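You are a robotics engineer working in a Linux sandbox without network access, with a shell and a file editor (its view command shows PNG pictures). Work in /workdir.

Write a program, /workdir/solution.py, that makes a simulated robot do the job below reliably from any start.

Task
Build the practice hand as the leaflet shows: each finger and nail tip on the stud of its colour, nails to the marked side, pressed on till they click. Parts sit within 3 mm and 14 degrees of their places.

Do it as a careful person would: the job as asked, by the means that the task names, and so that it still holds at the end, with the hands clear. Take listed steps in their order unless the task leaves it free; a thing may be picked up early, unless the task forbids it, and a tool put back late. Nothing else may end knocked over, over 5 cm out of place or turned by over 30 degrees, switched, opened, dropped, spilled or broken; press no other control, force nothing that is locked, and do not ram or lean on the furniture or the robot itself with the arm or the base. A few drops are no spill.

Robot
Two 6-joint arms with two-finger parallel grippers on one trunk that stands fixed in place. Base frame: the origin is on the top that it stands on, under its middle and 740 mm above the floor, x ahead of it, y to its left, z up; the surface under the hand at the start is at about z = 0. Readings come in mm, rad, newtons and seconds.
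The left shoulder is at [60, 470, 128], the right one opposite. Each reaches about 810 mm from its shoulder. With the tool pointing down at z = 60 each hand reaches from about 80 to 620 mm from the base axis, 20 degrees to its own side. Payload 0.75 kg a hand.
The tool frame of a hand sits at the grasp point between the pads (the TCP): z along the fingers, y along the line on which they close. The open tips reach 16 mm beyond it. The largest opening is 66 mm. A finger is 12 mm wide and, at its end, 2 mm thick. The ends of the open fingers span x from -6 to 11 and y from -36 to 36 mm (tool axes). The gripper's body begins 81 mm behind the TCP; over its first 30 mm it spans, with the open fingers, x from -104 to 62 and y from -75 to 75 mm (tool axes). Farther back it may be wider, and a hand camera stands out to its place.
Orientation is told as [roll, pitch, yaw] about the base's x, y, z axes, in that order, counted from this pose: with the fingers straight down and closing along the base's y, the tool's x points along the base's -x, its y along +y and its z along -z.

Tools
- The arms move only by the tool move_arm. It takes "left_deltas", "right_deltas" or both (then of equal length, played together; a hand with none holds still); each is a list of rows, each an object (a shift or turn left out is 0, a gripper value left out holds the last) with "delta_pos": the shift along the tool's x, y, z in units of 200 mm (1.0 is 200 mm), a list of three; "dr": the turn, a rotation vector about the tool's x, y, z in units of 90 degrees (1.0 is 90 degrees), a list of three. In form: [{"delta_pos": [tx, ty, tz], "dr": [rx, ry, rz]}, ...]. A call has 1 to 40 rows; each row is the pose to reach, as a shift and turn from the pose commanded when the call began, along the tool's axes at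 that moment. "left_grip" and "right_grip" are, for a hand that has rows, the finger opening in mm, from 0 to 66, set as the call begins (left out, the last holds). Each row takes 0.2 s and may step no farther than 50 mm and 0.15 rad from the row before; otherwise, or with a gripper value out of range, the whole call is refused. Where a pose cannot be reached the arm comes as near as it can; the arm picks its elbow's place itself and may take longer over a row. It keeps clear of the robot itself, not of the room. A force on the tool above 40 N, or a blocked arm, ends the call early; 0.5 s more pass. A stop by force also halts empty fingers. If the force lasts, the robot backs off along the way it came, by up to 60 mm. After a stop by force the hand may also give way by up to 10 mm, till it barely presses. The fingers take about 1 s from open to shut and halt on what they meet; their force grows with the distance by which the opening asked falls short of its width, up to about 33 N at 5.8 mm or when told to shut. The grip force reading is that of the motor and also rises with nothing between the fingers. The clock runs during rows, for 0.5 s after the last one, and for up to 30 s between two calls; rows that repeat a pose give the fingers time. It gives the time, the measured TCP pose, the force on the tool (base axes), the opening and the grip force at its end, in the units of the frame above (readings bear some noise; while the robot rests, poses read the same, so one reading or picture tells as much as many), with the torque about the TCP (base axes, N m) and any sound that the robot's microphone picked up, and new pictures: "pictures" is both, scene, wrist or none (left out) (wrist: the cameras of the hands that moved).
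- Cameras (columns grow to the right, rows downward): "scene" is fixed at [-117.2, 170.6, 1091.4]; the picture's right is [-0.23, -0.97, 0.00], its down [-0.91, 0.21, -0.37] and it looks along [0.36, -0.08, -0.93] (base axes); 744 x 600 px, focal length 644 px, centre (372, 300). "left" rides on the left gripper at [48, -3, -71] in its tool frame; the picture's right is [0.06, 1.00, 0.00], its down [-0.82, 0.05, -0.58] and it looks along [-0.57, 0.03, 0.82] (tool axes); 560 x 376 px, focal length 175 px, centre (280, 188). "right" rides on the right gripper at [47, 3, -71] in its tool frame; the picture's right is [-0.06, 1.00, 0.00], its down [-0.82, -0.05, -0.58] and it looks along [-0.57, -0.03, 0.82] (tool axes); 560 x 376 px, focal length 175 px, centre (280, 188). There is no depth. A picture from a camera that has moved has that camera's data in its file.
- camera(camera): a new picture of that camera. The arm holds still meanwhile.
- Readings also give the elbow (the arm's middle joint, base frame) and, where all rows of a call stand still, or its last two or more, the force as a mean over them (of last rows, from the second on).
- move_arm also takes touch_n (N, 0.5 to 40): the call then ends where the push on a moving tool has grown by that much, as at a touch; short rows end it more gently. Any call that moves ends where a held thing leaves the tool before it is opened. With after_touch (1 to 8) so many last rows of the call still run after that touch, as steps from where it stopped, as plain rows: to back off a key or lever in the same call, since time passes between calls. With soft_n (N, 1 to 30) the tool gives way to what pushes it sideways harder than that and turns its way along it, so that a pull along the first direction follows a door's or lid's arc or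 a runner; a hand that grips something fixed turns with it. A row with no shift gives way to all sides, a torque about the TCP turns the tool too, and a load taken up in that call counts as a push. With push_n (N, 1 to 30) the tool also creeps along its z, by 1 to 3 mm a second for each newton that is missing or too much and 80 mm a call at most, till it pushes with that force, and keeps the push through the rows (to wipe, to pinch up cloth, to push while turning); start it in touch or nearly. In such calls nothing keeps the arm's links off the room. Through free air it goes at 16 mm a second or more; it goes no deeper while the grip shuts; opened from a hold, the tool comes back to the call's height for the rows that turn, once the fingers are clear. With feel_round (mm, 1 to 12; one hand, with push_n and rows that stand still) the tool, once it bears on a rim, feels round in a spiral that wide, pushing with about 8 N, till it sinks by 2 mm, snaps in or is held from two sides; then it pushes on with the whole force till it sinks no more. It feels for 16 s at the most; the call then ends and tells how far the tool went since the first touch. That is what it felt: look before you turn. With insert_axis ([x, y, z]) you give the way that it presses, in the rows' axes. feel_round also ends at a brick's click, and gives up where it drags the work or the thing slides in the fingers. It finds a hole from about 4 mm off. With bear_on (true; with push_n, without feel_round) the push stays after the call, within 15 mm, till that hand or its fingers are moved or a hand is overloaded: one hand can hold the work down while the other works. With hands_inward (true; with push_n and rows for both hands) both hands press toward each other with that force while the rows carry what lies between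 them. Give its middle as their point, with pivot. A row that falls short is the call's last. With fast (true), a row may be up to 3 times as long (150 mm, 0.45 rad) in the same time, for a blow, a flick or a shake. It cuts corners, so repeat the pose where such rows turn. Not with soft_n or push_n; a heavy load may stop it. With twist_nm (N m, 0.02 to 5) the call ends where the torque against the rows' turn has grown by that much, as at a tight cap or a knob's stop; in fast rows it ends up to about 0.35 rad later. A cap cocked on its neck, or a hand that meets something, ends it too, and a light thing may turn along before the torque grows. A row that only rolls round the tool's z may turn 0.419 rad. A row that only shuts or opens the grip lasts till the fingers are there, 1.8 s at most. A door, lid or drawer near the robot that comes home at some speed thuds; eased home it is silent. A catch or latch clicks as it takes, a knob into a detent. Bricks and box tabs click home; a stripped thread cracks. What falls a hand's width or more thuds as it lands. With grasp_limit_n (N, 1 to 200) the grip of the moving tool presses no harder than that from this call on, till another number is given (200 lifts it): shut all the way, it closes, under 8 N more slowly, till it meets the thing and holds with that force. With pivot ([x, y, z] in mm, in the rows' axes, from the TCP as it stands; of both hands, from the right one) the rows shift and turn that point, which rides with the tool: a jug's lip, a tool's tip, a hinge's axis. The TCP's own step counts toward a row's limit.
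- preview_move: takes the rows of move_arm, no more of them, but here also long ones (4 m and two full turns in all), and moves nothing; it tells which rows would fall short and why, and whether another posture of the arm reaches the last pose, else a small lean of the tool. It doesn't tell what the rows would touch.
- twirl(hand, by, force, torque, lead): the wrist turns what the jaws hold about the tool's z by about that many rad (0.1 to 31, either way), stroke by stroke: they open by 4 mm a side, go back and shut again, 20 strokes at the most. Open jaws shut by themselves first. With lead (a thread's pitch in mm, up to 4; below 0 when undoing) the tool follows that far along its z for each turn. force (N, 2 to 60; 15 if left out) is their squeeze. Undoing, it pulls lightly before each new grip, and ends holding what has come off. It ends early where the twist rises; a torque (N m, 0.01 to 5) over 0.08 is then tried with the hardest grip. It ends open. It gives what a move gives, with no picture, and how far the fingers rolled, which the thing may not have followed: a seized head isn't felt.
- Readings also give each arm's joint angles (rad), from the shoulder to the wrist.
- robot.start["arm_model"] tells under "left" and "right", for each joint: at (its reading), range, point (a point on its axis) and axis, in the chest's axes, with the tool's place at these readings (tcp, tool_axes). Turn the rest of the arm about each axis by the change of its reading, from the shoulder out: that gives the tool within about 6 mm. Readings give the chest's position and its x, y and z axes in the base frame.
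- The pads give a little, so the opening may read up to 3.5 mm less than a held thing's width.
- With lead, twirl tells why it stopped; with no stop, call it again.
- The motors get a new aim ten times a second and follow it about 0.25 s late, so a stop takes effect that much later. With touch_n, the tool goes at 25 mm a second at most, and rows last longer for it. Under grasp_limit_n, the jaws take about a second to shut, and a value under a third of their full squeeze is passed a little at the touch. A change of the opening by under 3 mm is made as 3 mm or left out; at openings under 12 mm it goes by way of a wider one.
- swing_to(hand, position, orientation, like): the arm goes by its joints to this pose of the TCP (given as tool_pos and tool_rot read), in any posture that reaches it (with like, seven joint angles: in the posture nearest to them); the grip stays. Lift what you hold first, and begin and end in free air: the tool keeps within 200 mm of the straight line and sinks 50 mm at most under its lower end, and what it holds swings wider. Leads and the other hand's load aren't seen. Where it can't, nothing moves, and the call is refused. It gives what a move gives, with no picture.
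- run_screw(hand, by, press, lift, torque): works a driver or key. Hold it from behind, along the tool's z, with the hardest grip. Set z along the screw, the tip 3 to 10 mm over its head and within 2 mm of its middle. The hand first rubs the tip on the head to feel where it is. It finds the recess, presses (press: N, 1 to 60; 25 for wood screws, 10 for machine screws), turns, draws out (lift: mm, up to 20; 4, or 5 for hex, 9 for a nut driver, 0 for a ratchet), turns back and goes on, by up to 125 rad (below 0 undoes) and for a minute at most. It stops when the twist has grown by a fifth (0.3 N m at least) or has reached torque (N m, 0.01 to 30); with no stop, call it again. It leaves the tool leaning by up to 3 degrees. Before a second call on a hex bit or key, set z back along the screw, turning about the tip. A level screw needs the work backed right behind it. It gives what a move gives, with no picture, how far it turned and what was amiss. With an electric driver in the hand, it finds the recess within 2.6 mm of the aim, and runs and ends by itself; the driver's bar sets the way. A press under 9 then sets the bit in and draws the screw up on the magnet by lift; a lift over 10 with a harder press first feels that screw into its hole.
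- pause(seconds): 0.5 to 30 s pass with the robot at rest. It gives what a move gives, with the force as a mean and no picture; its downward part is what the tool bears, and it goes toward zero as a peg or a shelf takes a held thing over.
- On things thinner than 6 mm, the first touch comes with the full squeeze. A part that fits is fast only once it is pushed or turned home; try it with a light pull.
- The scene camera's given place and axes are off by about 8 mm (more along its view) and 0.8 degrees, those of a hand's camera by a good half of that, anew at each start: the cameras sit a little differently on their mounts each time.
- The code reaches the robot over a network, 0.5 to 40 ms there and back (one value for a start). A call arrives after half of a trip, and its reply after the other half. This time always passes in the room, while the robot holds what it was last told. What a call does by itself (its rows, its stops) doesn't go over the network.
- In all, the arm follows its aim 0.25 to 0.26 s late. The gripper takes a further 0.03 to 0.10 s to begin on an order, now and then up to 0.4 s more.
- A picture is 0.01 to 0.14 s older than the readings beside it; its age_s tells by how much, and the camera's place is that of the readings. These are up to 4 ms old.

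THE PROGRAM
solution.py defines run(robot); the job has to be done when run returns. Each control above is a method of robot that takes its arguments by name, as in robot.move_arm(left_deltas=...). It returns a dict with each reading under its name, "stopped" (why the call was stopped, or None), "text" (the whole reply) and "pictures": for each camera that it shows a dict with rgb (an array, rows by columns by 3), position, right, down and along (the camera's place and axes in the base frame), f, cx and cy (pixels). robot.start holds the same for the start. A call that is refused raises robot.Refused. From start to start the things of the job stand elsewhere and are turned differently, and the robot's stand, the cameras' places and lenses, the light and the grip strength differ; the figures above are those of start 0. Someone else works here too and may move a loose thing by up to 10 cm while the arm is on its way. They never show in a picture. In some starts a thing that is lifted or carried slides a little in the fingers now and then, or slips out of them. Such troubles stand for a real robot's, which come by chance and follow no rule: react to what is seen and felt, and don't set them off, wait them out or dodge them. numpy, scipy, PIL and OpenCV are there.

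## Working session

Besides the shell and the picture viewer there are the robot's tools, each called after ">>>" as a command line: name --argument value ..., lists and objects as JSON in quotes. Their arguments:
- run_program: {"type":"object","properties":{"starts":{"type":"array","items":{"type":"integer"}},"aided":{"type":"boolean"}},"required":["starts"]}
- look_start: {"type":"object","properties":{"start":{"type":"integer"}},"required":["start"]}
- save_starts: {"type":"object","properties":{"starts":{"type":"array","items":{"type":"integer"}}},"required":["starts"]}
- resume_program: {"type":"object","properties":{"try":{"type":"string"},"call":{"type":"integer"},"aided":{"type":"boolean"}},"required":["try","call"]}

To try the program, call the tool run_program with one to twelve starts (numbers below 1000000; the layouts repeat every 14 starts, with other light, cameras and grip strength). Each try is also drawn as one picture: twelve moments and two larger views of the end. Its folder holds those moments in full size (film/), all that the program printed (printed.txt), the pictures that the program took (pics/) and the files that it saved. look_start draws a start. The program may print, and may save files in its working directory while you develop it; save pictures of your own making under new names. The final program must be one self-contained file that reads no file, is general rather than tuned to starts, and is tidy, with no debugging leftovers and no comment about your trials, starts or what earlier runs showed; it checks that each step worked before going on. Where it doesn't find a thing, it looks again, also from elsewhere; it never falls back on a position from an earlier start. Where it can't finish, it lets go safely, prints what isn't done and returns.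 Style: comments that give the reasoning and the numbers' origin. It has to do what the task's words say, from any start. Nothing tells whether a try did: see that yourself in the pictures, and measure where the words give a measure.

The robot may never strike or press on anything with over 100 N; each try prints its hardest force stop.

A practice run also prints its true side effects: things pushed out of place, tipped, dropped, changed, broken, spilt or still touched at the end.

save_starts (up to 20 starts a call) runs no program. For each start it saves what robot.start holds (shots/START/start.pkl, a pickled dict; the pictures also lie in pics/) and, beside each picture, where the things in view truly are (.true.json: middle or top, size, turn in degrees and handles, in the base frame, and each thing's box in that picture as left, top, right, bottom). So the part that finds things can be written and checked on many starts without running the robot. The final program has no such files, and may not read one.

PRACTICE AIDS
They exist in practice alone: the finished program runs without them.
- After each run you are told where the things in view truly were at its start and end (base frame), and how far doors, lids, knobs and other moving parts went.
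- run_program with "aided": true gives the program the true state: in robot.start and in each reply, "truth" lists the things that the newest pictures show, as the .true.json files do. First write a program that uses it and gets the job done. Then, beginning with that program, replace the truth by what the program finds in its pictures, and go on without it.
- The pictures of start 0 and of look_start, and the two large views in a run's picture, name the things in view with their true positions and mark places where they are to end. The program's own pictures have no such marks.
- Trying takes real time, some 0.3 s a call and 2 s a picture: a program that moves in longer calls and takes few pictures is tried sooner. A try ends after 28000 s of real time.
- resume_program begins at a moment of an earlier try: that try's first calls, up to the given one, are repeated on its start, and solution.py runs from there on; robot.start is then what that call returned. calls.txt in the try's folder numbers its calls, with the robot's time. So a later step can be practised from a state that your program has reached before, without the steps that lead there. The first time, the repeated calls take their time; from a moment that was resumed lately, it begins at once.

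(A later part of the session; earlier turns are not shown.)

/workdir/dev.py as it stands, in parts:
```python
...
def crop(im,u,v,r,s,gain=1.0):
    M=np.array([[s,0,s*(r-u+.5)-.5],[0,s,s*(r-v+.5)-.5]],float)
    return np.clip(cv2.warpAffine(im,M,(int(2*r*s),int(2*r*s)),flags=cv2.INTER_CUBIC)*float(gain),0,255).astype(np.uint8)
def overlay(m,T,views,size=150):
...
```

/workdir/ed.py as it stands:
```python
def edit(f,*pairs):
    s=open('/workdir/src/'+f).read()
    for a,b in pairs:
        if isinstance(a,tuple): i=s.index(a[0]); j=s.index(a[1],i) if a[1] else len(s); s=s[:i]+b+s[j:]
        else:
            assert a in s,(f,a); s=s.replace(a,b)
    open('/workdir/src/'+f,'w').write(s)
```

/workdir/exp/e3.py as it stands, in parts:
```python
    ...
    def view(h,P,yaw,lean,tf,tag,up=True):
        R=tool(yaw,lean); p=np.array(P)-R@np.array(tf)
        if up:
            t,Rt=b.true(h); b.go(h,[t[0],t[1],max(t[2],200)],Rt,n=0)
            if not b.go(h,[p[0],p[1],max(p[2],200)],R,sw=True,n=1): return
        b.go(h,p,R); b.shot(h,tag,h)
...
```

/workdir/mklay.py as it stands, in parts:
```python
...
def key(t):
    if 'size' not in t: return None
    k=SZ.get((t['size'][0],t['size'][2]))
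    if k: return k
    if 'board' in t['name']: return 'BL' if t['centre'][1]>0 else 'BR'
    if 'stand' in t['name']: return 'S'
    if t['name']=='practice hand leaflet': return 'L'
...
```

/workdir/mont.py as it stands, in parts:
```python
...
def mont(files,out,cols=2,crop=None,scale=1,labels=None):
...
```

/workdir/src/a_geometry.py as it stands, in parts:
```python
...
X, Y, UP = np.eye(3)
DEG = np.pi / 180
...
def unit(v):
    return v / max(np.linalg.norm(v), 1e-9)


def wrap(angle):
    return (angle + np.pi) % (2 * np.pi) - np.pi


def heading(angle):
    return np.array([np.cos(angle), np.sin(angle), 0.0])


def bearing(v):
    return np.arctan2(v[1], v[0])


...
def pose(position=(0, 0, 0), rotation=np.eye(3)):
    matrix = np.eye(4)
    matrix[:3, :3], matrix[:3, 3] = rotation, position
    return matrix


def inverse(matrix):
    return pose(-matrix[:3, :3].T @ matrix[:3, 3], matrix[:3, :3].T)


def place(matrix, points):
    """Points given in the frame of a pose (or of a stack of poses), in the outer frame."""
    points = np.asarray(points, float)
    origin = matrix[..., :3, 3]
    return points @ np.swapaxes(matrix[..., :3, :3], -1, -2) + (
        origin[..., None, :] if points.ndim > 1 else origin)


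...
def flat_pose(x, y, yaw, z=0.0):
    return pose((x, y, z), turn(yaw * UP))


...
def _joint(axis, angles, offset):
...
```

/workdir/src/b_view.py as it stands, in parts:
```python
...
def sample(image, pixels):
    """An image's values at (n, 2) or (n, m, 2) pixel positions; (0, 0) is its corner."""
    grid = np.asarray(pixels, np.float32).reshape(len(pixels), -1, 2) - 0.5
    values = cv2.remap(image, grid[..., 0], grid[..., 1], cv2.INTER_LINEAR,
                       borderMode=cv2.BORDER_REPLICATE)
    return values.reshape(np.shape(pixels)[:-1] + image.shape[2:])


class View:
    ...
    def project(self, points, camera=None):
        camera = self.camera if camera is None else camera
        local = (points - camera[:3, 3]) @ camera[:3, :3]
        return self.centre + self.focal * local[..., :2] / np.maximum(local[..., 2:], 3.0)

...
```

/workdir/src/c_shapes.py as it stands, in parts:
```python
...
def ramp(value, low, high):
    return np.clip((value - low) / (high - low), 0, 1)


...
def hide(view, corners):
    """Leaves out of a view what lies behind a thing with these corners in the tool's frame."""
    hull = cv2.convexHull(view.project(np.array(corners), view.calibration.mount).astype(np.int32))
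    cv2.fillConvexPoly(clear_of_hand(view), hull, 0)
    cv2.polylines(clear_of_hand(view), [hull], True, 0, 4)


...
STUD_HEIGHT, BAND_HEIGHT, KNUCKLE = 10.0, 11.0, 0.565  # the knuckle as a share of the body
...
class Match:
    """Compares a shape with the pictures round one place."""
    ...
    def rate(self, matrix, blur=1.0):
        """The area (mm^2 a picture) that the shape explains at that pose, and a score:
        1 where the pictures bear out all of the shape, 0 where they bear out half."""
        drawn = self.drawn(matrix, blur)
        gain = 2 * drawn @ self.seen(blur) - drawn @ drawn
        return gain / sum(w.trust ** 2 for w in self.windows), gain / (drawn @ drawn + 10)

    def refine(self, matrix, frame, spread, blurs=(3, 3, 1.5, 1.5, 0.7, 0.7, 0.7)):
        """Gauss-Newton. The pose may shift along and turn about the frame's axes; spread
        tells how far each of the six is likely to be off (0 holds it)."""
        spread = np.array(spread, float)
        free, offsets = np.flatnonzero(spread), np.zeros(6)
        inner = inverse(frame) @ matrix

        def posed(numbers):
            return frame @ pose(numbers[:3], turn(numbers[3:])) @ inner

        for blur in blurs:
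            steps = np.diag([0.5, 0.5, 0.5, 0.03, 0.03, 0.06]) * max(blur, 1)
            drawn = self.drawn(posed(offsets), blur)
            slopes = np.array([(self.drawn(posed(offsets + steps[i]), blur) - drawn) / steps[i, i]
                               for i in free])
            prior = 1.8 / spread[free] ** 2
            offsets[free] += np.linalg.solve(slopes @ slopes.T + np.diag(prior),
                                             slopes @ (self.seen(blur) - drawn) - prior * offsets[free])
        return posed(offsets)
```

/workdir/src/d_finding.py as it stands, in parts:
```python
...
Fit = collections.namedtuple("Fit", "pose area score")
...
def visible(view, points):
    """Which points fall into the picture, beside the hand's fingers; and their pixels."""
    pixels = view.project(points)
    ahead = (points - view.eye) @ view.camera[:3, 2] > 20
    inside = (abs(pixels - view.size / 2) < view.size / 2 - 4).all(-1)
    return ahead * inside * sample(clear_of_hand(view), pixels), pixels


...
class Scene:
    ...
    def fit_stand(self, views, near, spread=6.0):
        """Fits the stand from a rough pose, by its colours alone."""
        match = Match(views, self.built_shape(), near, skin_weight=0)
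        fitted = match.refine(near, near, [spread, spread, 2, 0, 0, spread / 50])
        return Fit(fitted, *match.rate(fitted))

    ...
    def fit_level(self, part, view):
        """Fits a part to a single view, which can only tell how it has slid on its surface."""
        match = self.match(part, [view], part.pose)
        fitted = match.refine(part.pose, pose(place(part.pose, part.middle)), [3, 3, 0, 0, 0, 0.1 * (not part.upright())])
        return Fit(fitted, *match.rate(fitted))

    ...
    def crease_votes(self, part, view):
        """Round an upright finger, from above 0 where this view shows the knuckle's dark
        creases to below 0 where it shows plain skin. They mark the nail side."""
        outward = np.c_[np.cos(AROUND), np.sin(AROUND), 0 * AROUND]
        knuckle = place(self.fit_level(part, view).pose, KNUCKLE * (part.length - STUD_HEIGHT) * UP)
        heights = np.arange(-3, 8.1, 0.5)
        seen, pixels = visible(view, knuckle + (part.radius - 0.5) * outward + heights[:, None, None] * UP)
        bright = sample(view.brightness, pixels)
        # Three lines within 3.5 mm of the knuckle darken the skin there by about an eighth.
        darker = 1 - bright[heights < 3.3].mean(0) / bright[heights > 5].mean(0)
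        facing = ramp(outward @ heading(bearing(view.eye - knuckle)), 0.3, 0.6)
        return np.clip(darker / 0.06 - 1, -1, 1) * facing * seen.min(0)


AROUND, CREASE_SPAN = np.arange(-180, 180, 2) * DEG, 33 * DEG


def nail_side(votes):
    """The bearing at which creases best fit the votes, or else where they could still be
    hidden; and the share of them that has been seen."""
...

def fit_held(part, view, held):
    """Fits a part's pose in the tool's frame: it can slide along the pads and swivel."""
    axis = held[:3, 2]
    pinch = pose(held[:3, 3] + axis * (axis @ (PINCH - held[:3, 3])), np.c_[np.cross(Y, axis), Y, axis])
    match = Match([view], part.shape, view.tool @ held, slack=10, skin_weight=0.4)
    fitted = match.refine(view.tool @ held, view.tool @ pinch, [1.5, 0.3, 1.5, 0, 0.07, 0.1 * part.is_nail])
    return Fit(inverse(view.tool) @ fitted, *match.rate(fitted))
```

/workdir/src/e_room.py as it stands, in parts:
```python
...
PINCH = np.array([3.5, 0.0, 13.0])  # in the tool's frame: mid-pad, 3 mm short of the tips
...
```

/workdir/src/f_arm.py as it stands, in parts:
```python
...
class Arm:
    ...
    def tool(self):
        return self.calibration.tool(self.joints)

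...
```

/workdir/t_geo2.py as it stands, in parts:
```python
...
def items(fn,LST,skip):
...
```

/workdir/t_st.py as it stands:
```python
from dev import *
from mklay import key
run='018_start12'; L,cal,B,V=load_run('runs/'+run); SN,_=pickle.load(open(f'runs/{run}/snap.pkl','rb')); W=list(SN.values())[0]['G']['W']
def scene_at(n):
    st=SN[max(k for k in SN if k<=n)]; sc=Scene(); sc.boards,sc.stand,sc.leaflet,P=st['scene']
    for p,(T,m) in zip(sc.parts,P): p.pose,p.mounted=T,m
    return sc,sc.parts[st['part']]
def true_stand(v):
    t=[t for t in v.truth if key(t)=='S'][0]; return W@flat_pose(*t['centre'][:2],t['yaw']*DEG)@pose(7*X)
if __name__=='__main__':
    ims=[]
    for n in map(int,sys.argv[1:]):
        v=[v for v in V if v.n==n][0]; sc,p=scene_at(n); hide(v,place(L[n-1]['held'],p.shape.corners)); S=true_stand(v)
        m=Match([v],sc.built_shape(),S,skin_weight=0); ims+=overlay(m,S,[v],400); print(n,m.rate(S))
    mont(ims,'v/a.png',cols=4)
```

View /workdir/v/a.png

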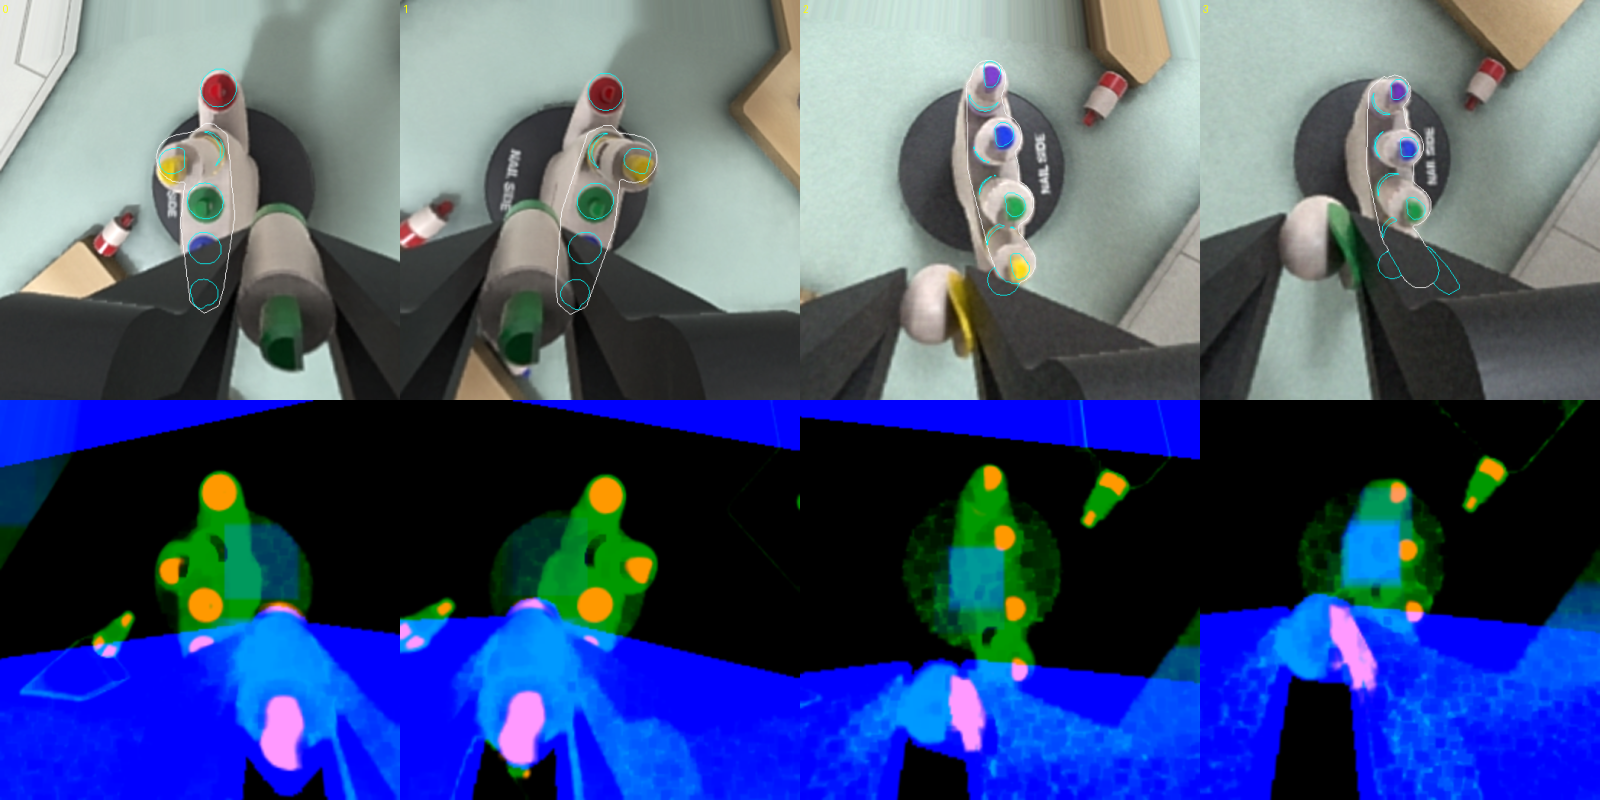

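```bash
cd /workdir; python3 - <<'E'
from ed import edit
edit('c_shapes.py',
("""        inner = inverse(frame) @ matrix

""","""        inner = inverse(frame) @ matrix
        # The slopes are taken over steps that move the shape's corners by about half a mm.
        squares = (place(inner, self.shape.corners) ** 2).mean(0)
        half_mm = 0.5 / np.r_[1, 1, 1, np.sqrt(squares.sum() - squares)]

"""),
("steps = np.diag([0.5, 0.5, 0.5, 0.03, 0.03, 0.06]) * max(blur, 1)","steps = np.diag(half_mm) * max(blur, 1)"))
E
cat > t_st2.py <<'E'
from t_st import *
groups={}
for v in V:
    if v.tag.startswith('mount') and L[v.n-1]['held'] is not None:
        k=max(groups,default=-9)
        if groups and v.n-groups[k][-1].n<=3 and len(groups[k])<2: groups[k].append(v)
        else: groups[v.n]=[v]
for n,vs in groups.items():
    sc,p=scene_at(n)
    for v in vs: hide(v,place(L[v.n-1]['held'],p.shape.corners))
    S=true_stand(vs[0]); f=sc.fit_stand(vs,S@flat_pose(2,-2,.06)); D=inverse(S)@f.pose
    print(n,len(vs),p.name,'%.2f'%f.score,D[:3,3].round(1),'%.1f'%(bearing(D[:3,0])/DEG),'seat',(inverse(S@p.seat)@f.pose@p.seat)[:3,3].round(1))
E
python3 t_st2.py
cat > t_cr.py <<'E'
from t_st import *
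ims=[];lab=[]
for v in V:
    if v.tag.startswith('inspect F') and v.n<800 and (v.n>290 or v.n<234):
        sc,p=scene_at(v.n); t=[t for t in v.truth if key(t)==v.tag[-2:]]
        if not t or t[0]['tilt']>5: continue
        t=t[0]; T=W@flat_pose(*t['centre'][:2],t['yaw']*DEG,t['centre'][2]-p.length/2)
        if np.linalg.norm(v.eye-T[:3,3])>200: continue
        p.pose=T; T=sc.fit_level(p,v).pose
        face=wrap(bearing(v.eye-T[:3,3])-bearing(-T[:3,1]))/DEG
        if abs(face)>70: continue
        a=np.arange(-90,90,1.5)*DEG+bearing(-T[:3,1]); hs=np.arange(53,5,-.2)
        px=v.project(T[:3,3]+(p.radius-.5)*np.c_[np.cos(a),np.sin(a),0*a]+hs[:,None,None]*UP)
        im=sample(v.rgb,px); ims.append(np.clip(im*(170/np.median(im[120:190,40:80])),0,255).astype(np.uint8)); lab.append('%d %s %d'%(v.n,v.tag[-2:],face))
        prof=sample(v.rgb.astype(np.float32).mean(2),px)[:,45:75].mean(1); k=KNUCKLE*(p.length-10)
        mins=[round(hs[i]-k,1) for i in range(3,len(hs)-3) if prof[i]==prof[max(i-5,0):i+6].min() and abs(hs[i]-k)<5]
        print(lab[-1],mins)
mont(ims,'v/a.png',cols=13,labels=lab)
E
python3 t_cr.py
```

```text
74 2 red finger 0.95 [ 0.6 -1.7  0.1] -0.4 seat [ 0.6 -1.3  0.1]
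87 2 red finger 0.97 [ 1.2 -2.4  0.1] -0.3 seat [ 1.2 -2.   0.1]
128 2 red finger 0.92 [ 2.7 -0.  -0.7] 0.8 seat [ 2.8 -0.9 -0.7]
145 2 red finger 0.91 [ 3.2 -0.  -0.9] 0.1 seat [ 3.2 -0.1 -0.9]
197 2 red finger 0.88 [ 2.7  1.2 -1.1] 0.7 seat [ 2.7  0.3 -1.1]
214 2 red finger 0.87 [ 3.1  2.2 -0.6] 1.3 seat [ 3.1  0.7 -0.6]
386 2 yellow finger 0.89 [ 2.8  1.2 -1.3] 0.3 seat [ 2.8  1.  -1.3]
416 2 green finger 0.96 [ 1.4 -0.8 -0.7] -0.0 seat [ 1.4 -0.8 -0.7]
426 2 green finger 0.93 [ 1.4 -0.8  0.1] 0.3 seat [ 1.4 -0.9  0.1]
469 2 green finger 0.79 [2.5 1.  0.6] 1.7 seat [2.6 0.7 0.6]
481 2 green finger 0.81 [2.4 0.7 0.7] 0.8 seat [2.4 0.5 0.7]
526 2 green finger 0.78 [2.3 1.2 0.9] 1.2 seat [2.3 1.  0.9]
541 2 green finger 0.79 [2.9 0.3 0.8] 1.1 seat [2.9 0.1 0.8]
592 2 green finger 0.92 [ 0.9 -1.7  0.3] -0.0 seat [ 0.9 -1.7  0.3]
605 2 green finger 0.90 [ 0.6 -1.3  0.4] -0.1 seat [ 0.6 -1.3  0.4]
749 2 blue finger 0.70 [ 2.3 -0.   0.5] 0.7 seat [2.3 0.1 0.5]
780 2 purple finger 0.95 [ 0.9 -2.5  0.6] 3.0 seat [ 0.8 -0.6  0.6]
817 2 yellow nail tip 0.64 [-1.1  0.8  1.4] 0.1 seat [-1.1  0.7  1.4]
895 1 green nail tip 0.59 [-1.1  0.6  0.2] 0.2 seat [-1.1  0.6  0.2]
925 1 green nail tip 0.62 [-1.3  0.9  0.3] 0.2 seat [-1.3  0.8  0.3]
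959 2 green nail tip 0.29 [ 0.4  3.3 -0.3] 1.7 seat [ 0.5  2.9 -0.3]
990 1 green nail tip 0.60 [-1.4  0.6  0.3] 0.4 seat [-1.4  0.5  0.3]
1028 1 blue nail tip 0.48 [-1.3  0.6  0.3] 0.5 seat [-1.3  0.7  0.3]
1055 2 blue nail tip 0.65 [-1.3  1.6  0.3] -0.5 seat [-1.3  1.5  0.3]
1085 1 blue nail tip 0.47 [-1.3  0.6  0.4] 0.8 seat [-1.3  0.8  0.4]
1112 1 blue nail tip 0.40 [-1.3  0.1  0.3] 1.0 seat [-1.3  0.3  0.3]
1138 2 blue nail tip 0.36 [-0.6  1.9 -0.4] -0.2 seat [-0.6  1.8 -0.4]
1226 1 purple nail tip -0.17 [-1.1 -0.4  0.7] 4.2 seat [-1.2  2.2  0.7]
1253 2 purple nail tip 0.46 [-1.5  1.7  1. ] -0.5 seat [-1.5  1.3  1. ]
1286 2 purple nail tip 0.35 [-1.4  1.5  1.1] 0.2 seat [-1.4  1.6  1.1]
1314 1 purple nail tip 0.01 [-0.9 -1.6  0.7] 5.2 seat [-1.1  1.6  0.7]
56 Fr 0 [np.float64(3.0), np.float64(0.2), np.float64(-2.2)]
110 Fr -43 [np.float64(2.4), np.float64(-0.4), np.float64(-2.8)]
303 Fr 5 [np.float64(3.6), np.float64(0.4), np.float64(-3.8)]
368 Fy 35 [np.float64(2.1), np.float64(-0.7), np.float64(-3.3)]
370 Fy 39 [np.float64(1.9), np.float64(-0.7), np.float64(-3.3)]
404 Fg -49 [np.float64(3.5), np.float64(0.9), np.float64(-1.7)]
406 Fg 1 [np.float64(3.7), np.float64(1.1), np.float64(-1.5), np.float64(-4.9)]
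452 Fg 8 [np.float64(4.1), np.float64(1.5), np.float64(-1.3)]
509 Fg 10 [np.float64(4.1), np.float64(1.3), np.float64(-1.1)]
572 Fg 53 [np.float64(3.7), np.float64(1.1), np.float64(-1.5)]
574 Fg 54 [np.float64(3.7), np.float64(1.3), np.float64(-1.5)]
576 Fg 50 [np.float64(3.9), np.float64(1.1), np.float64(-1.3)]
578 Fg 44 [np.float64(3.9), np.float64(1.1), np.float64(-1.3)]
580 Fg 43 [np.float64(3.7), np.float64(1.1), np.float64(-1.5)]
731 Fb 41 [np.float64(3.3), np.float64(0.5), np.float64(-1.9)]
733 Fb 24 [np.float64(3.3), np.float64(0.7), np.float64(-1.7)]
763 Fp -15 [np.float64(3.4), np.float64(0.6), np.float64(-1.8)]
```

View /workdir/v/a.png

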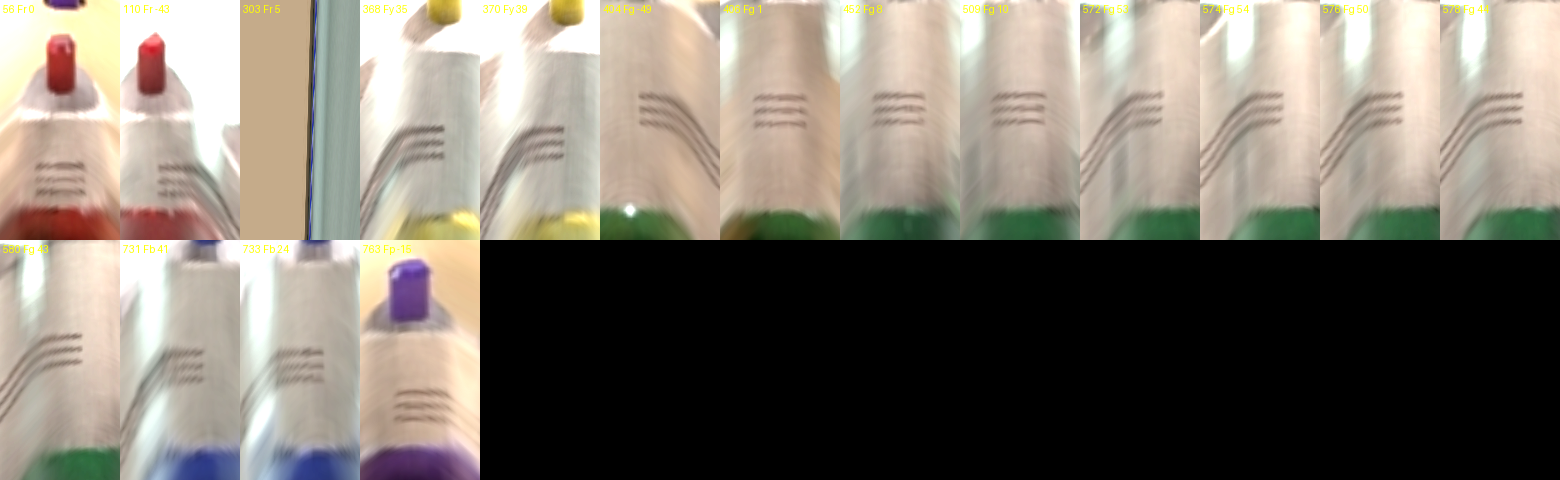

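```bash
cd /workdir; cat > t_h.py <<'E'
from t_st import *
ims=[];lab=[]
for v in V:
    o=L[v.n-1]
    if v.n in (74,100,128,197,348,386,416,469,526,592,749,780):
        sc,p=scene_at(v.n); H=o['held']; t=[t for t in v.truth if key(t)==('F'+p.colour[0])][0]
        u=v.project(place(v.tool@H,(p.length-7)*UP)); ims.append(crop(v.rgb,*u,30,4.5,1.8))
        lab.append('%d yaw %.0f'%(v.n,wrap((t['yaw']*DEG+bearing(W[:3,0]))+np.pi/2-bearing(v.tool[:3,1]))/DEG))
mont(ims,'v/a.png',cols=6,labels=lab)
E
python3 t_h.py
```

```text
(no output)
```

View /workdir/v/a.png

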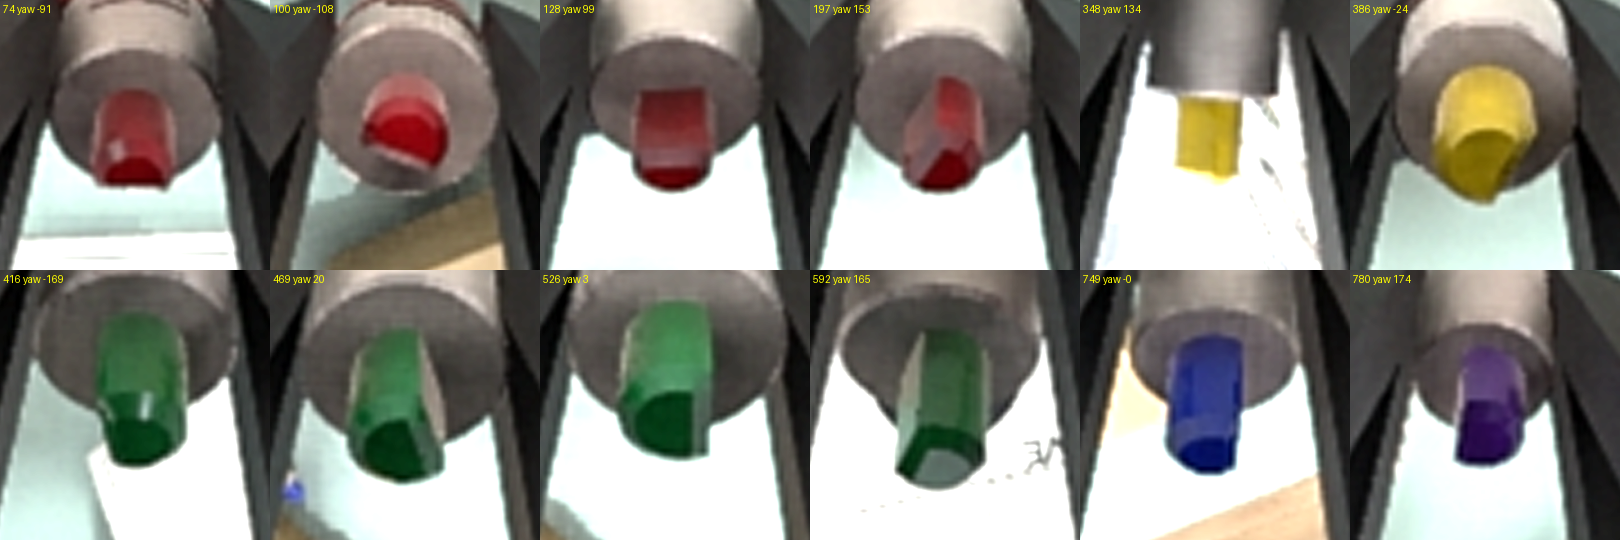

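```bash
cd /workdir; cat > t_h2.py <<'E'
from t_st import *
data=[]
for v in V:
    o=L[v.n-1]
    if o['held'] is not None and v.tag.split()[0] in('mount','set','recover') and v.tag[-2]=='F' and v.opening<30:
        sc,p=scene_at(v.n); H=o['held']; t=[t for t in v.truth if key(t)==('F'+p.colour[0])]
        if not t or t[0]['tilt']>8: continue
        H=fit_held(p,v,H).pose
        T=v.tool@H; err=wrap(t[0]['yaw']*DEG+bearing(W[:3,0])-bearing(T[:3,0]))
        data.append((v,p,T@pose((p.length-10)*UP),err))
def stud_turn(view,top,R=3.5,F=1.7,ch=1.5,ci=1.0,cap=.25,base=.05,turns=np.arange(-180,180,3)*DEG):
    a=np.linspace(0,2*np.pi,41)[:-1]+.01
    def ring(r,f,z): return np.c_[r*np.cos(a),np.minimum(r*np.sin(a),f),np.full(len(a),z)]
    rings=[ring(R,F,0),ring(R,F,10-ch),ring(R-ci,F-ci,10)]
    side=np.where(rings[0][:,1:2]>=F,Y,np.c_[np.cos(a),np.sin(a),0*a])
    P=np.concatenate(rings); Tn=np.concatenate([np.roll(r,-1,0)-np.roll(r,1,0) for r in rings])/2
    N=np.concatenate([side,side*ch+ci*UP,0*side+UP])
    w=np.sqrt(R*R-F*F); zs=np.arange(.5,10-ch,.6)
    for s in (1,-1):
        P=np.r_[P,np.c_[0*zs+s*w,0*zs+F,zs]]; Tn=np.r_[Tn,np.tile(.6*UP,(len(zs),1))]; N=np.r_[N,np.tile(unit(np.array([s*w,F+R*.3,0])),(len(zs),1))]
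    poses=top@_joint(2,turns,0)
    pts=place(poses,P); px=view.project(pts); tan=view.project(place(poses,P+Tn))-px
    vis=((N@np.swapaxes(poses[:,:3,:3],1,2))*(view.eye-pts)).sum(-1)>0
    ln=np.linalg.norm(tan,axis=-1); nor=tan[...,::-1]*[1,-1]/ln[...,None]
    I=np.log(cv2.GaussianBlur(view.rgb.astype(np.float32),(0,0),.5)+12)
    out=[]
    for sh in np.mgrid[-4:4.1:1,-4:4.1:1].reshape(2,-1).T:
        g=np.linalg.norm(sample(I,px+sh+.9*nor)-sample(I,px+sh-.9*nor),axis=-1)
        out.append(((np.minimum(g,cap)-base)*ln*vis).sum(1))
    s=np.max(out,0); return turns[s.argmax()],s
if __name__=='__main__':
  for kw in [{},dict(cap=.5,base=.1),dict(cap=.8,base=.1),dict(R=3.7,cap=.5,base=.1),dict(R=3.3,cap=.5,base=.1),dict(F=2.1,cap=.5,base=.1),dict(F=1.3,cap=.5,base=.1),dict(ci=.7,cap=.5,base=.1),dict(ci=1.3,cap=.5,base=.1),dict(ch=2,cap=.5,base=.1),dict(ch=1,cap=.5,base=.1)]:
    r=[stud_turn(v,T,**kw) for v,p,T,e in data]
    e=np.array([wrap(a-d[3])/DEG for (a,s),d in zip(r,data)])
    print(kw,'score %.1f'%np.mean([s.max() for a,s in r]),'med %.1f'%np.median(abs(e)),'bad',(abs(e)>10).sum(),len(e))
  print(e.round())
E
export OMP_NUM_THREADS=1 OPENBLAS_NUM_THREADS=1; time python3 t_h2.py
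```

```text
Traceback (most recent call last):
  File "/workdir/t_h2.py", line 33, in <module>
    r=[stud_turn(v,T,**kw) for v,p,T,e in data]
       ~~~~~~~~~^^^^^^^^^^
  File "/workdir/t_h2.py", line 21, in stud_turn
    poses=top@_joint(2,turns,0)
              ^^^^^^
NameError: name '_joint' is not defined

real	0m18.650s
user	0m12.042s
sys	0m6.515s
```

```bash
cd /workdir; sed -i 's/_joint(/about_axis(/g' src/*.py t_h2.py; grep -c about_axis src/*.py; export OMP_NUM_THREADS=1 OPENBLAS_NUM_THREADS=1; time python3 t_h2.py
```

```text
src/a_geometry.py:6
src/b_view.py:0
src/c_shapes.py:0
src/d_finding.py:1
src/e_room.py:0
src/f_arm.py:0
src/g_looking.py:2
src/h_planning.py:3
src/i_building.py:0
{} score 19.7 med 90.6 bad 35 42
{'cap': 0.5, 'base': 0.1} score 32.3 med 90.8 bad 35 42
{'cap': 0.8, 'base': 0.1} score 48.3 med 59.5 bad 33 42
{'R': 3.7, 'cap': 0.5, 'base': 0.1} score 34.4 med 20.1 bad 26 42
{'R': 3.3, 'cap': 0.5, 'base': 0.1} score 30.4 med 91.1 bad 35 42
{'F': 2.1, 'cap': 0.5, 'base': 0.1} score 33.4 med 19.0 bad 29 42
{'F': 1.3, 'cap': 0.5, 'base': 0.1} score 30.9 med 95.1 bad 37 42
{'ci': 0.7, 'cap': 0.5, 'base': 0.1} score 31.9 med 90.2 bad 30 42
{'ci': 1.3, 'cap': 0.5, 'base': 0.1} score 31.8 med 94.8 bad 37 42
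{'ch': 2, 'cap': 0.5, 'base': 0.1} score 29.6 med 90.8 bad 35 42
{'ch': 1, 'cap': 0.5, 'base': 0.1} score 34.3 med 83.0 bad 34 42
[ 178.  175. -149.    4.   -6.   -3.   -3.   -8.   -8.   -0.    9. -146.  -90.  -49.  -65.  -35.  114.  110.  142.  -77.   21.   18. -102.   55.   56.   79.  103.   97.   90.   87.   99.   96.  103.
 -108.  -99. -102. -108.  -42.  103.  -20.  -79.  -76.]
real	1m35.169s
user	1m29.277s
sys	0m5.300s
```

```bash
cd /workdir; sed -i 's/def stud_turn(view,top,R=3.5,F=1.7,ch=1.5,ci=1.0,cap=.25,base=.05,/def stud_turn(view,top,R=4,F=2.4,ch=1.2,ci=1.0,cap=.5,base=.1,Ht=10,/; s/ring(R,F,10-ch),ring(R-ci,F-ci,10)/ring(R,F,Ht-ch),ring(R-ci,F-ci,Ht)/' t_h2.py; cat > t_h3.py <<'E'
from t_h2 import *
kw=dict(R=4,F=2.4,ch=1.2,ci=1.0,Ht=10)
def sc(kw): return np.mean([stud_turn(v,T,turns=e+np.array([-3,0,3])*DEG,**kw)[1].max() for v,p,T,e in data[::2]])
best=sc(kw)
for it in range(3):
    for k in kw:
        for d in (.4,-.4,.2,-.2):
            t=dict(kw); t[k]=round(t[k]+d,2); s=sc(t)
            if s>best: best,kw=s,t
    print(kw,best)
for k2 in [{},dict(cap=.3,base=.1),dict(cap=.8,base=.2),dict(cap=.5,base=.25)]:
    r=[stud_turn(v,T,**kw,**k2) for v,p,T,e in data]
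    e=np.array([wrap(a-d[3])/DEG for (a,s),d in zip(r,data)])
    print(k2,'score %.1f'%np.mean([s.max() for a,s in r]),'med %.1f'%np.median(abs(e)),'bad',(abs(e)>10).sum(),len(e)); print(e.round())
E
export OMP_NUM_THREADS=1 OPENBLAS_NUM_THREADS=1; time python3 t_h3.py
```

```text
{'R': 4, 'F': 2.4, 'ch': 1.0, 'ci': 1.2, 'Ht': 9.8} 40.56530373723915
{'R': 4, 'F': 2.4, 'ch': 1.0, 'ci': 1.2, 'Ht': 9.8} 40.56530373723915
{'R': 4, 'F': 2.4, 'ch': 1.0, 'ci': 1.2, 'Ht': 9.8} 40.56530373723915
{} score 40.3 med 3.6 bad 12 42
[-176.  175.  -14.  -14.  -12.   -6.   -3.   -5.   -8.  -12.   -3.   -5.   -0.   -1.  -17.  -35.   -3.    2.    1.   -2.    3.   12.    3.   -2.    2.   -5.    4.   -2.    6.    0.   -3.    0.    1.
   -3.   -3. -105. -102.  -36.    7.    7.    2.    2.]
{'cap': 0.3, 'base': 0.1} score 22.6 med 6.2 bad 14 42
[-179. -167.  106.  118.   -3.   -9.   -3.  -11.   -8.  -12.   -3. -146.    3.   -1.   -2.  -53.   -3.    5.    1.   -2.    6.   12.  -15.    1.    2.    1.    7.   -2.    6.    0.    9.    0.    1.
   -3.   -6.  -60.  -96.  -36.    7.    7.    2. -169.]
{'cap': 0.8, 'base': 0.2} score 46.9 med 2.9 bad 6 42
[   1.    1.  -14.  -14.   -3.   -3.   -3.    1.   -8.   -9.   -3.   -5.   -0.   -1.    1.  -47.   -0.    8.    1.   -2.   -0.   -0.   -0.    1.    2.   -5.    4.    4.   -0.    0.    3.    0.    1.
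   -3.   -3. -102. -102.  -36.    7.    7.   -4.   -4.]
{'cap': 0.5, 'base': 0.25} score 20.5 med 3.0 bad 8 42
[   4.    1.  -17.  -14.  -12.   -6.   -3.   -5.   -8.  -12.   -3.   -5.   -0.   -1.    1.  -35.   -3.    2.    1.   -2.    3.   -0.    3.   -2.    2.    7.    4.   -2.   -0.    0.   -3.    0.    1.
   -3.   -3. -159. -102.  -36.   -5.    7.    2.    2.]
real	1m16.232s
user	1m8.890s
sys	0m7.006s
```

```bash
cd /workdir; cat > t_h3.py <<'E'
from t_h2 import *
kw=dict(R=4,F=2.4,ch=1.0,ci=1.2,Ht=9.8)
for k2 in [dict(cap=.8,base=.2),dict(cap=1.2,base=.25),dict(cap=3,base=.3)]:
    r=[stud_turn(v,T,turns=e+np.arange(-45,46,3)*DEG,**kw,**k2) for v,p,T,e in data]
    e=np.array([wrap(a-d[3])/DEG for (a,s),d in zip(r,data)])
    print(k2,'score %.1f'%np.mean([s.max() for a,s in r]),'med %.1f'%np.median(abs(e)),'bad',[(d[0].n,round(x)) for x,d in zip(e,data) if abs(x)>7])
ims=[];lab=[]
for x,(v,p,T,err) in zip(e,data):
    if abs(x)>7:
        u=v.project(place(T,3*UP)); ims.append(crop(v.rgb,*u,30,4.5,1.6)); lab.append('%d %d true %.0f'%(v.n,x,wrap(bearing(T[:3,0])+err+np.pi/2-bearing(v.tool[:3,1]))/DEG))
mont(ims,'v/a.png',cols=6,labels=lab)
E
export OMP_NUM_THREADS=1 OPENBLAS_NUM_THREADS=1; time python3 t_h3.py
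```

```text
{'cap': 0.8, 'base': 0.2} score 46.6 med 3.0 bad [(87, -12), (89, -12), (162, -9), (348, -45), (658, -39)]
{'cap': 1.2, 'base': 0.25} score 55.7 med 3.0 bad [(87, -30), (89, -21), (231, -30), (348, -39), (388, 9), (416, 15), (658, -30), (751, 9)]
{'cap': 3, 'base': 0.3} score 62.2 med 3.0 bad [(162, -9), (199, -9), (348, -42), (388, 9), (416, -12), (541, 9), (558, -15), (658, -45), (749, 9), (751, 9)]
real	0m31.545s
user	0m23.087s
sys	0m7.662s
```

View /workdir/v/a.png

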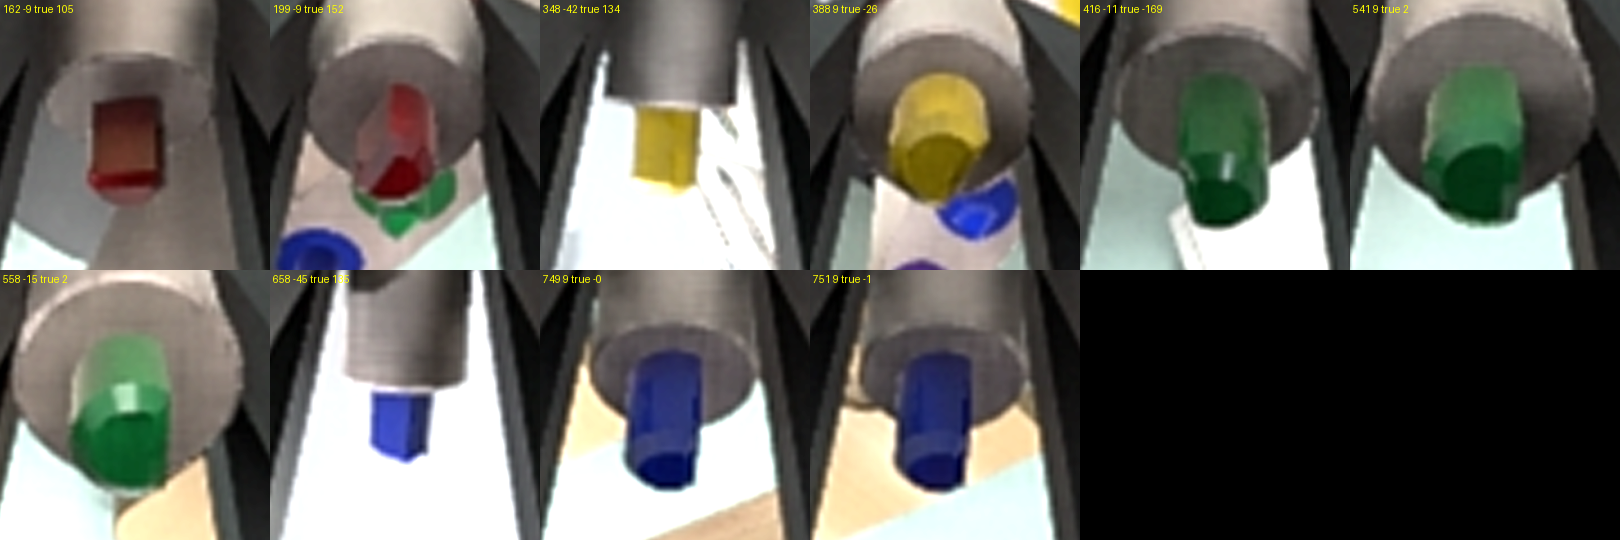

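```bash
cd /workdir
python3 - <<'E'
from ed import edit
edit('d_finding.py',
(("        outward = np.c_[np.cos(AROUND)","AROUND, CREASE_SPAN"),
'''        outward = np.c_[np.cos(AROUND), np.sin(AROUND), 0 * AROUND]
        knuckle = place(self.fit_level(part, view).pose, KNUCKLE * (part.length - STUD_HEIGHT) * UP)
        heights = np.arange(-4.6, 7.5, 0.4)
        seen, pixels = visible(view, knuckle + (part.radius - 0.3) * outward + heights[:, None, None] * UP)
        weights = ramp(outward @ heading(bearing(view.eye - knuckle)), 0.3, 0.6) * seen.min(0)
        shade, depths = np.log(sample(view.rgb.astype(np.float32).mean(2), pixels) + 5), []
        # Up each strip of skin, three lines 2.6 mm apart are fitted beside an even change of
        # shade. Blurred as they are here, real ones come out about 0.2 deep.
        for middle in np.arange(-0.9, 1.9, 0.3):
            lines = np.exp(-0.5 * ((heights[:, None] - middle - [-2.6, 0, 2.6]) / 0.7) ** 2).sum(1)
            depths.append(np.linalg.pinv(np.c_[-lines, heights, np.ones_like(heights)])[0] @ shade)
        depth = max(depths, key=lambda depth: np.maximum(depth, 0) ** 2 @ weights)
        return np.clip(depth / 0.1 - 1, -1, 1) * weights


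'''),
("np.arange(-180, 180, 2) * DEG, 33 * DEG","np.arange(-180, 180, 2) * DEG, 37 * DEG"),
(("def fit_held(",None),'''def stud_edges():
    """The edges of a finger's stud, in short pieces: their middles, their runs, and the way
    that they face. Radius 4, flat at 2.4 and a chamfer of 1.2 by 1 were fitted to pictures."""
    angles = (np.arange(40) + 0.5) * np.pi / 20
    outward = np.c_[np.cos(angles), np.sin(angles), 0 * angles]
    rings = [np.minimum(radius * outward + height * UP, [99, flat, 99])
             for radius, flat, height in ((4, 2.4, 0), (4, 2.4, 8.8), (2.8, 1.2, 9.8))]
    side = np.where(rings[0][:, 1:2] >= 2.4, Y, outward)
    edges = [(ring, (np.roll(ring, -1, 0) - np.roll(ring, 1, 0)) / 2, facing)
             for ring, facing in zip(rings, (side, side + 1.2 * UP, 0 * side + UP))]
    rises = np.arange(0.5, 8.8, 0.6)[:, None] * UP
    edges += [(rises + [x, 2.4, 0], 0 * rises + 0.6 * UP, 0 * rises + [x, 3.6, 0]) for x in (3.2, -3.2)]
    return [np.concatenate(column) for column in zip(*edges)]


def stud_turn(view, top):
    """By how much a held finger is turned about its axis from the pose of its top.

    The glossy stud mirrors its surroundings, so it is fitted by its edges, not its colour.
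    """
    turns, (middles, runs, facings) = np.arange(-45, 46, 3) * DEG, stud_edges()
    tops = top @ about_axis(2, turns, 0)
    points = place(tops, middles)
    shown = ((place(tops, middles + facings) - points) * (view.eye - points)).sum(-1) > 0
    pixels = view.project(points)
    across = (view.project(place(tops, middles + runs)) - pixels)[..., ::-1] * [1, -1]
    lengths = np.linalg.norm(across, axis=-1)
    across *= 0.9 / lengths[..., None]
    image, scores = np.log(cv2.GaussianBlur(view.rgb.astype(np.float32), (0, 0), 0.5) + 12), []
    for shift in itertools.product(range(-4, 5), repeat=2):
        step = np.linalg.norm(sample(image, pixels + shift + across) - sample(image, pixels + shift - across), axis=-1)
        scores.append(((np.minimum(step, 0.8) - 0.2) * lengths * shown).sum(1))
    # The mean over the good fits; a small turn is likelier than a large one.
    scores = np.max(scores, 0) - 0.5 * (turns / (15 * DEG)) ** 2
    return np.average(turns, weights=np.exp(scores - scores.max()))


def fit_held(part, view, held):
    """Fits a part's pose in the tool's frame: it can slide along the pads, swivel and spin."""
    axis = held[:3, 2]
    pinch = pose(held[:3, 3] + axis * (axis @ (PINCH - held[:3, 3])), np.c_[np.cross(Y, axis), Y, axis])
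    match = Match([view], part.shape, view.tool @ held, slack=10, skin_weight=0.4)
    fitted = match.refine(view.tool @ held, view.tool @ pinch, [1.5, 0.3, 1.5, 0, 0.07, 0.15 * part.is_nail])
    top = fitted @ pose((part.length - STUD_HEIGHT) * UP)
    if not part.is_nail and unit(view.eye - top[:3, 3]) @ top[:3, 2] > 0.4:
        fitted = fitted @ flat_pose(0, 0, stud_turn(view, top))
    return Fit(inverse(view.tool) @ fitted, *match.rate(fitted))
'''))
E
cat > t_h4.py <<'E'
from t_st import *
print('in hand')
E=[]
for v in V:
    o=L[v.n-1]
    if o['held'] is not None and v.tag.split()[0] in('mount','set','recover') and v.opening<30:
        sc,p=scene_at(v.n); H=o['held']; t=[t for t in v.truth if key(t)==v.tag[-2:]]
        if not t or t[0]['tilt']>8: continue
        err=lambda H: wrap(t[0]['yaw']*DEG+bearing(W[:3,0])-bearing((v.tool@H)[:3,0]))
        e0=err(H)
        if abs(e0)>.5: H=H@flat_pose(0,0,e0-.3)
        f=fit_held(p,v,H); E.append('%d%s %.0f>%.0f'%(v.n,v.tag[-2:],err(H)/DEG,err(f.pose)/DEG))
print('; '.join(E))
print('creases')
for v in V:
    if v.tag.startswith('inspect F') and v.n<800 and (v.n>304 or v.n<234):
        sc,p=scene_at(v.n); t=[t for t in v.truth if key(t)==v.tag[-2:]]
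        if not t or t[0]['tilt']>5: continue
        t=t[0]; T=W@flat_pose(*t['centre'][:2],t['yaw']*DEG,t['centre'][2]-p.length/2)
        if np.linalg.norm(v.eye-T[:3,3])>200: continue
        p.pose=T; vo=sc.crease_votes(p,v); side,share=nail_side(vo); ns=bearing(-T[:3,1])
        print(v.n,v.tag[-2:],'face %.0f err %.0f share %.2f max %.2f'%(wrap(bearing(v.eye-T[:3,3])-ns)/DEG,wrap(side-ns)/DEG,share,vo.max()),end=' | ')
E
export OMP_NUM_THREADS=1 OPENBLAS_NUM_THREADS=1; time python3 t_h4.py
```

```text
in hand
74Fr 17>1; 76Fr 17>1; 87Fr 17>17; 89Fr 17>15; 100Fr 17>5; 128Fr 17>1; 130Fr 17>3; 145Fr 17>5; 147Fr 17>4; 162Fr 17>4; 197Fr 17>4; 199Fr 17>6; 214Fr 17>3; 216Fr 17>3; 231Fr 17>13; 348Fy 17>17; 386Fy 0>1; 388Fy -2>-5; 416Fg 11>1; 418Fg 11>0; 426Fg 12>-1; 428Fg 12>-1; 440Fg 12>1; 469Fg 20>-2; 471Fg 19>-1; 481Fg 14>-0; 483Fg 14>-1; 496Fg 14>-0; 526Fg 3>-2; 528Fg 3>1; 541Fg 3>0; 543Fg 3>0; 558Fg 2>-1; 592Fg -3>3; 594Fg -3>2; 605Fg -3>1; 607Fg -3>-1; 658Fb 17>17; 749Fb -1>-5; 751Fb -1>-8; 780Fp -5>2; 782Fp -5>4; 817Ny -7>-8; 819Ny -7>-9; 871Ng -2>7; 895Ng -2>-7; 899Ng -9>-8; 925Ng -2>-6; 929Ng -5>-5; 959Ng 0>-0; 961Ng 0>-1; 963Ng -1>1; 990Ng 1>-4; 994Ng -4>-5; 1028Nb 1>-10; 1030Nb -6>-6; 1055Nb 3>-10; 1085Nb 5>-9; 1087Nb -4>-4; 1112Nb 4>-4; 1114Nb -3>-1; 1138Nb 2>-6; 1140Nb -2>-7; 1198Np -4>-5; 1226Np -3>-6; 1228Np -5>-2; 1253Np 3>-7; 1255Np -3>-6; 1257Np -5>4; 1286Np 4>-5; 1288Np -1>-3; 1290Np 1>1; 1314Np 4>-2; 1317Np -2>1
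creases
56 Fr face 0 err 1 share 0.73 max 1.00 | 59 Fr face -107 err 75 share 0.00 max -0.00 | 110 Fr face -45 err 3 share 0.63 max 1.00 | 113 Fr face -154 err 31 share 0.00 max 0.00 | 115 Fr face -103 err -3 share 0.02 max 0.42 | 169 Fr face 165 err -17 share 0.00 max 0.00 | 176 Fr face -95 err 87 share 0.00 max 0.05 | 179 Fr face 156 err -31 share 0.00 max -0.00 | 181 Fr face -161 err 23 share 0.00 max 0.24 | 358 Fy face 131 err -49 share 0.00 max -0.00 | 361 Fy face -119 err 61 share 0.00 max -0.00 | 363 Fy face -79 err 5 share 0.18 max 1.00 | 365 Fy face -81 err 5 share 0.16 max 1.00 | 368 Fy face 38 err -1 share 0.83 max 1.00 | 370 Fy face 42 err 1 share 0.78 max 1.00 | 402 Fg face -158 err 21 share 0.00 max -0.00 | 404 Fg face -50 err 5 share 0.59 max 1.00 | 406 Fg face 1 err -1 share 0.90 max 1.00 | 450 Fg face 81 err -4 share 0.16 max 1.00 | 452 Fg face 9 err -2 share 0.92 max 1.00 | 506 Fg face 119 err -65 share 0.00 max -0.00 | 509 Fg face 11 err -1 share 0.94 max 1.00 | 569 Fg face 161 err -21 share 0.00 max -0.00 | 572 Fg face 54 err -3 share 0.54 max 1.00 | 574 Fg face 55 err -3 share 0.52 max 1.00 | 576 Fg face 51 err -3 share 0.58 max 1.00 | 578 Fg face 45 err -3 share 0.64 max 1.00 | 580 Fg face 44 err -5 share 0.66 max 1.00 | 664 Fb face 125 err -61 share 0.00 max -0.00 | 667 Fb face -126 err 55 share 0.00 max -0.00 | 725 Fb face -75 err 3 share 0.26 max 1.00 | 728 Fb face 175 err -5 share 0.00 max -0.00 | 731 Fb face 41 err -3 share 0.72 max 1.00 | 733 Fb face 23 err -5 share 0.90 max 1.00 | 763 Fp face -15 err 3 share 0.94 max 1.00 | 765 Fp face 94 err -3 share 0.04 max 0.48 | 
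real	0m29.028s
user	0m19.783s
sys	0m8.691s
```

```bash
cd /workdir; cat > t_h5.py <<'E'
from t_st import *
ims=[];lab=[]
for v in V:
    o=L[v.n-1]
    if v.n in (817,871,895,959,1028,1253):
        sc,p=scene_at(v.n); H=o['held']; t=[t for t in v.truth if key(t)==v.tag[-2:]]
        H=fit_held(p,v,H).pose
        H=H@flat_pose(0,0,wrap(t[0]['yaw']*DEG+bearing(W[:3,0])-bearing((v.tool@H)[:3,0])))
        m=Match([v],p.shape,v.tool@H,slack=4,skin_weight=.4); ims+=overlay(m,v.tool@H,[v],280)
mont(ims,'v/a.png',cols=6)
E
python3 t_h5.py
```

```text
(no output)
```

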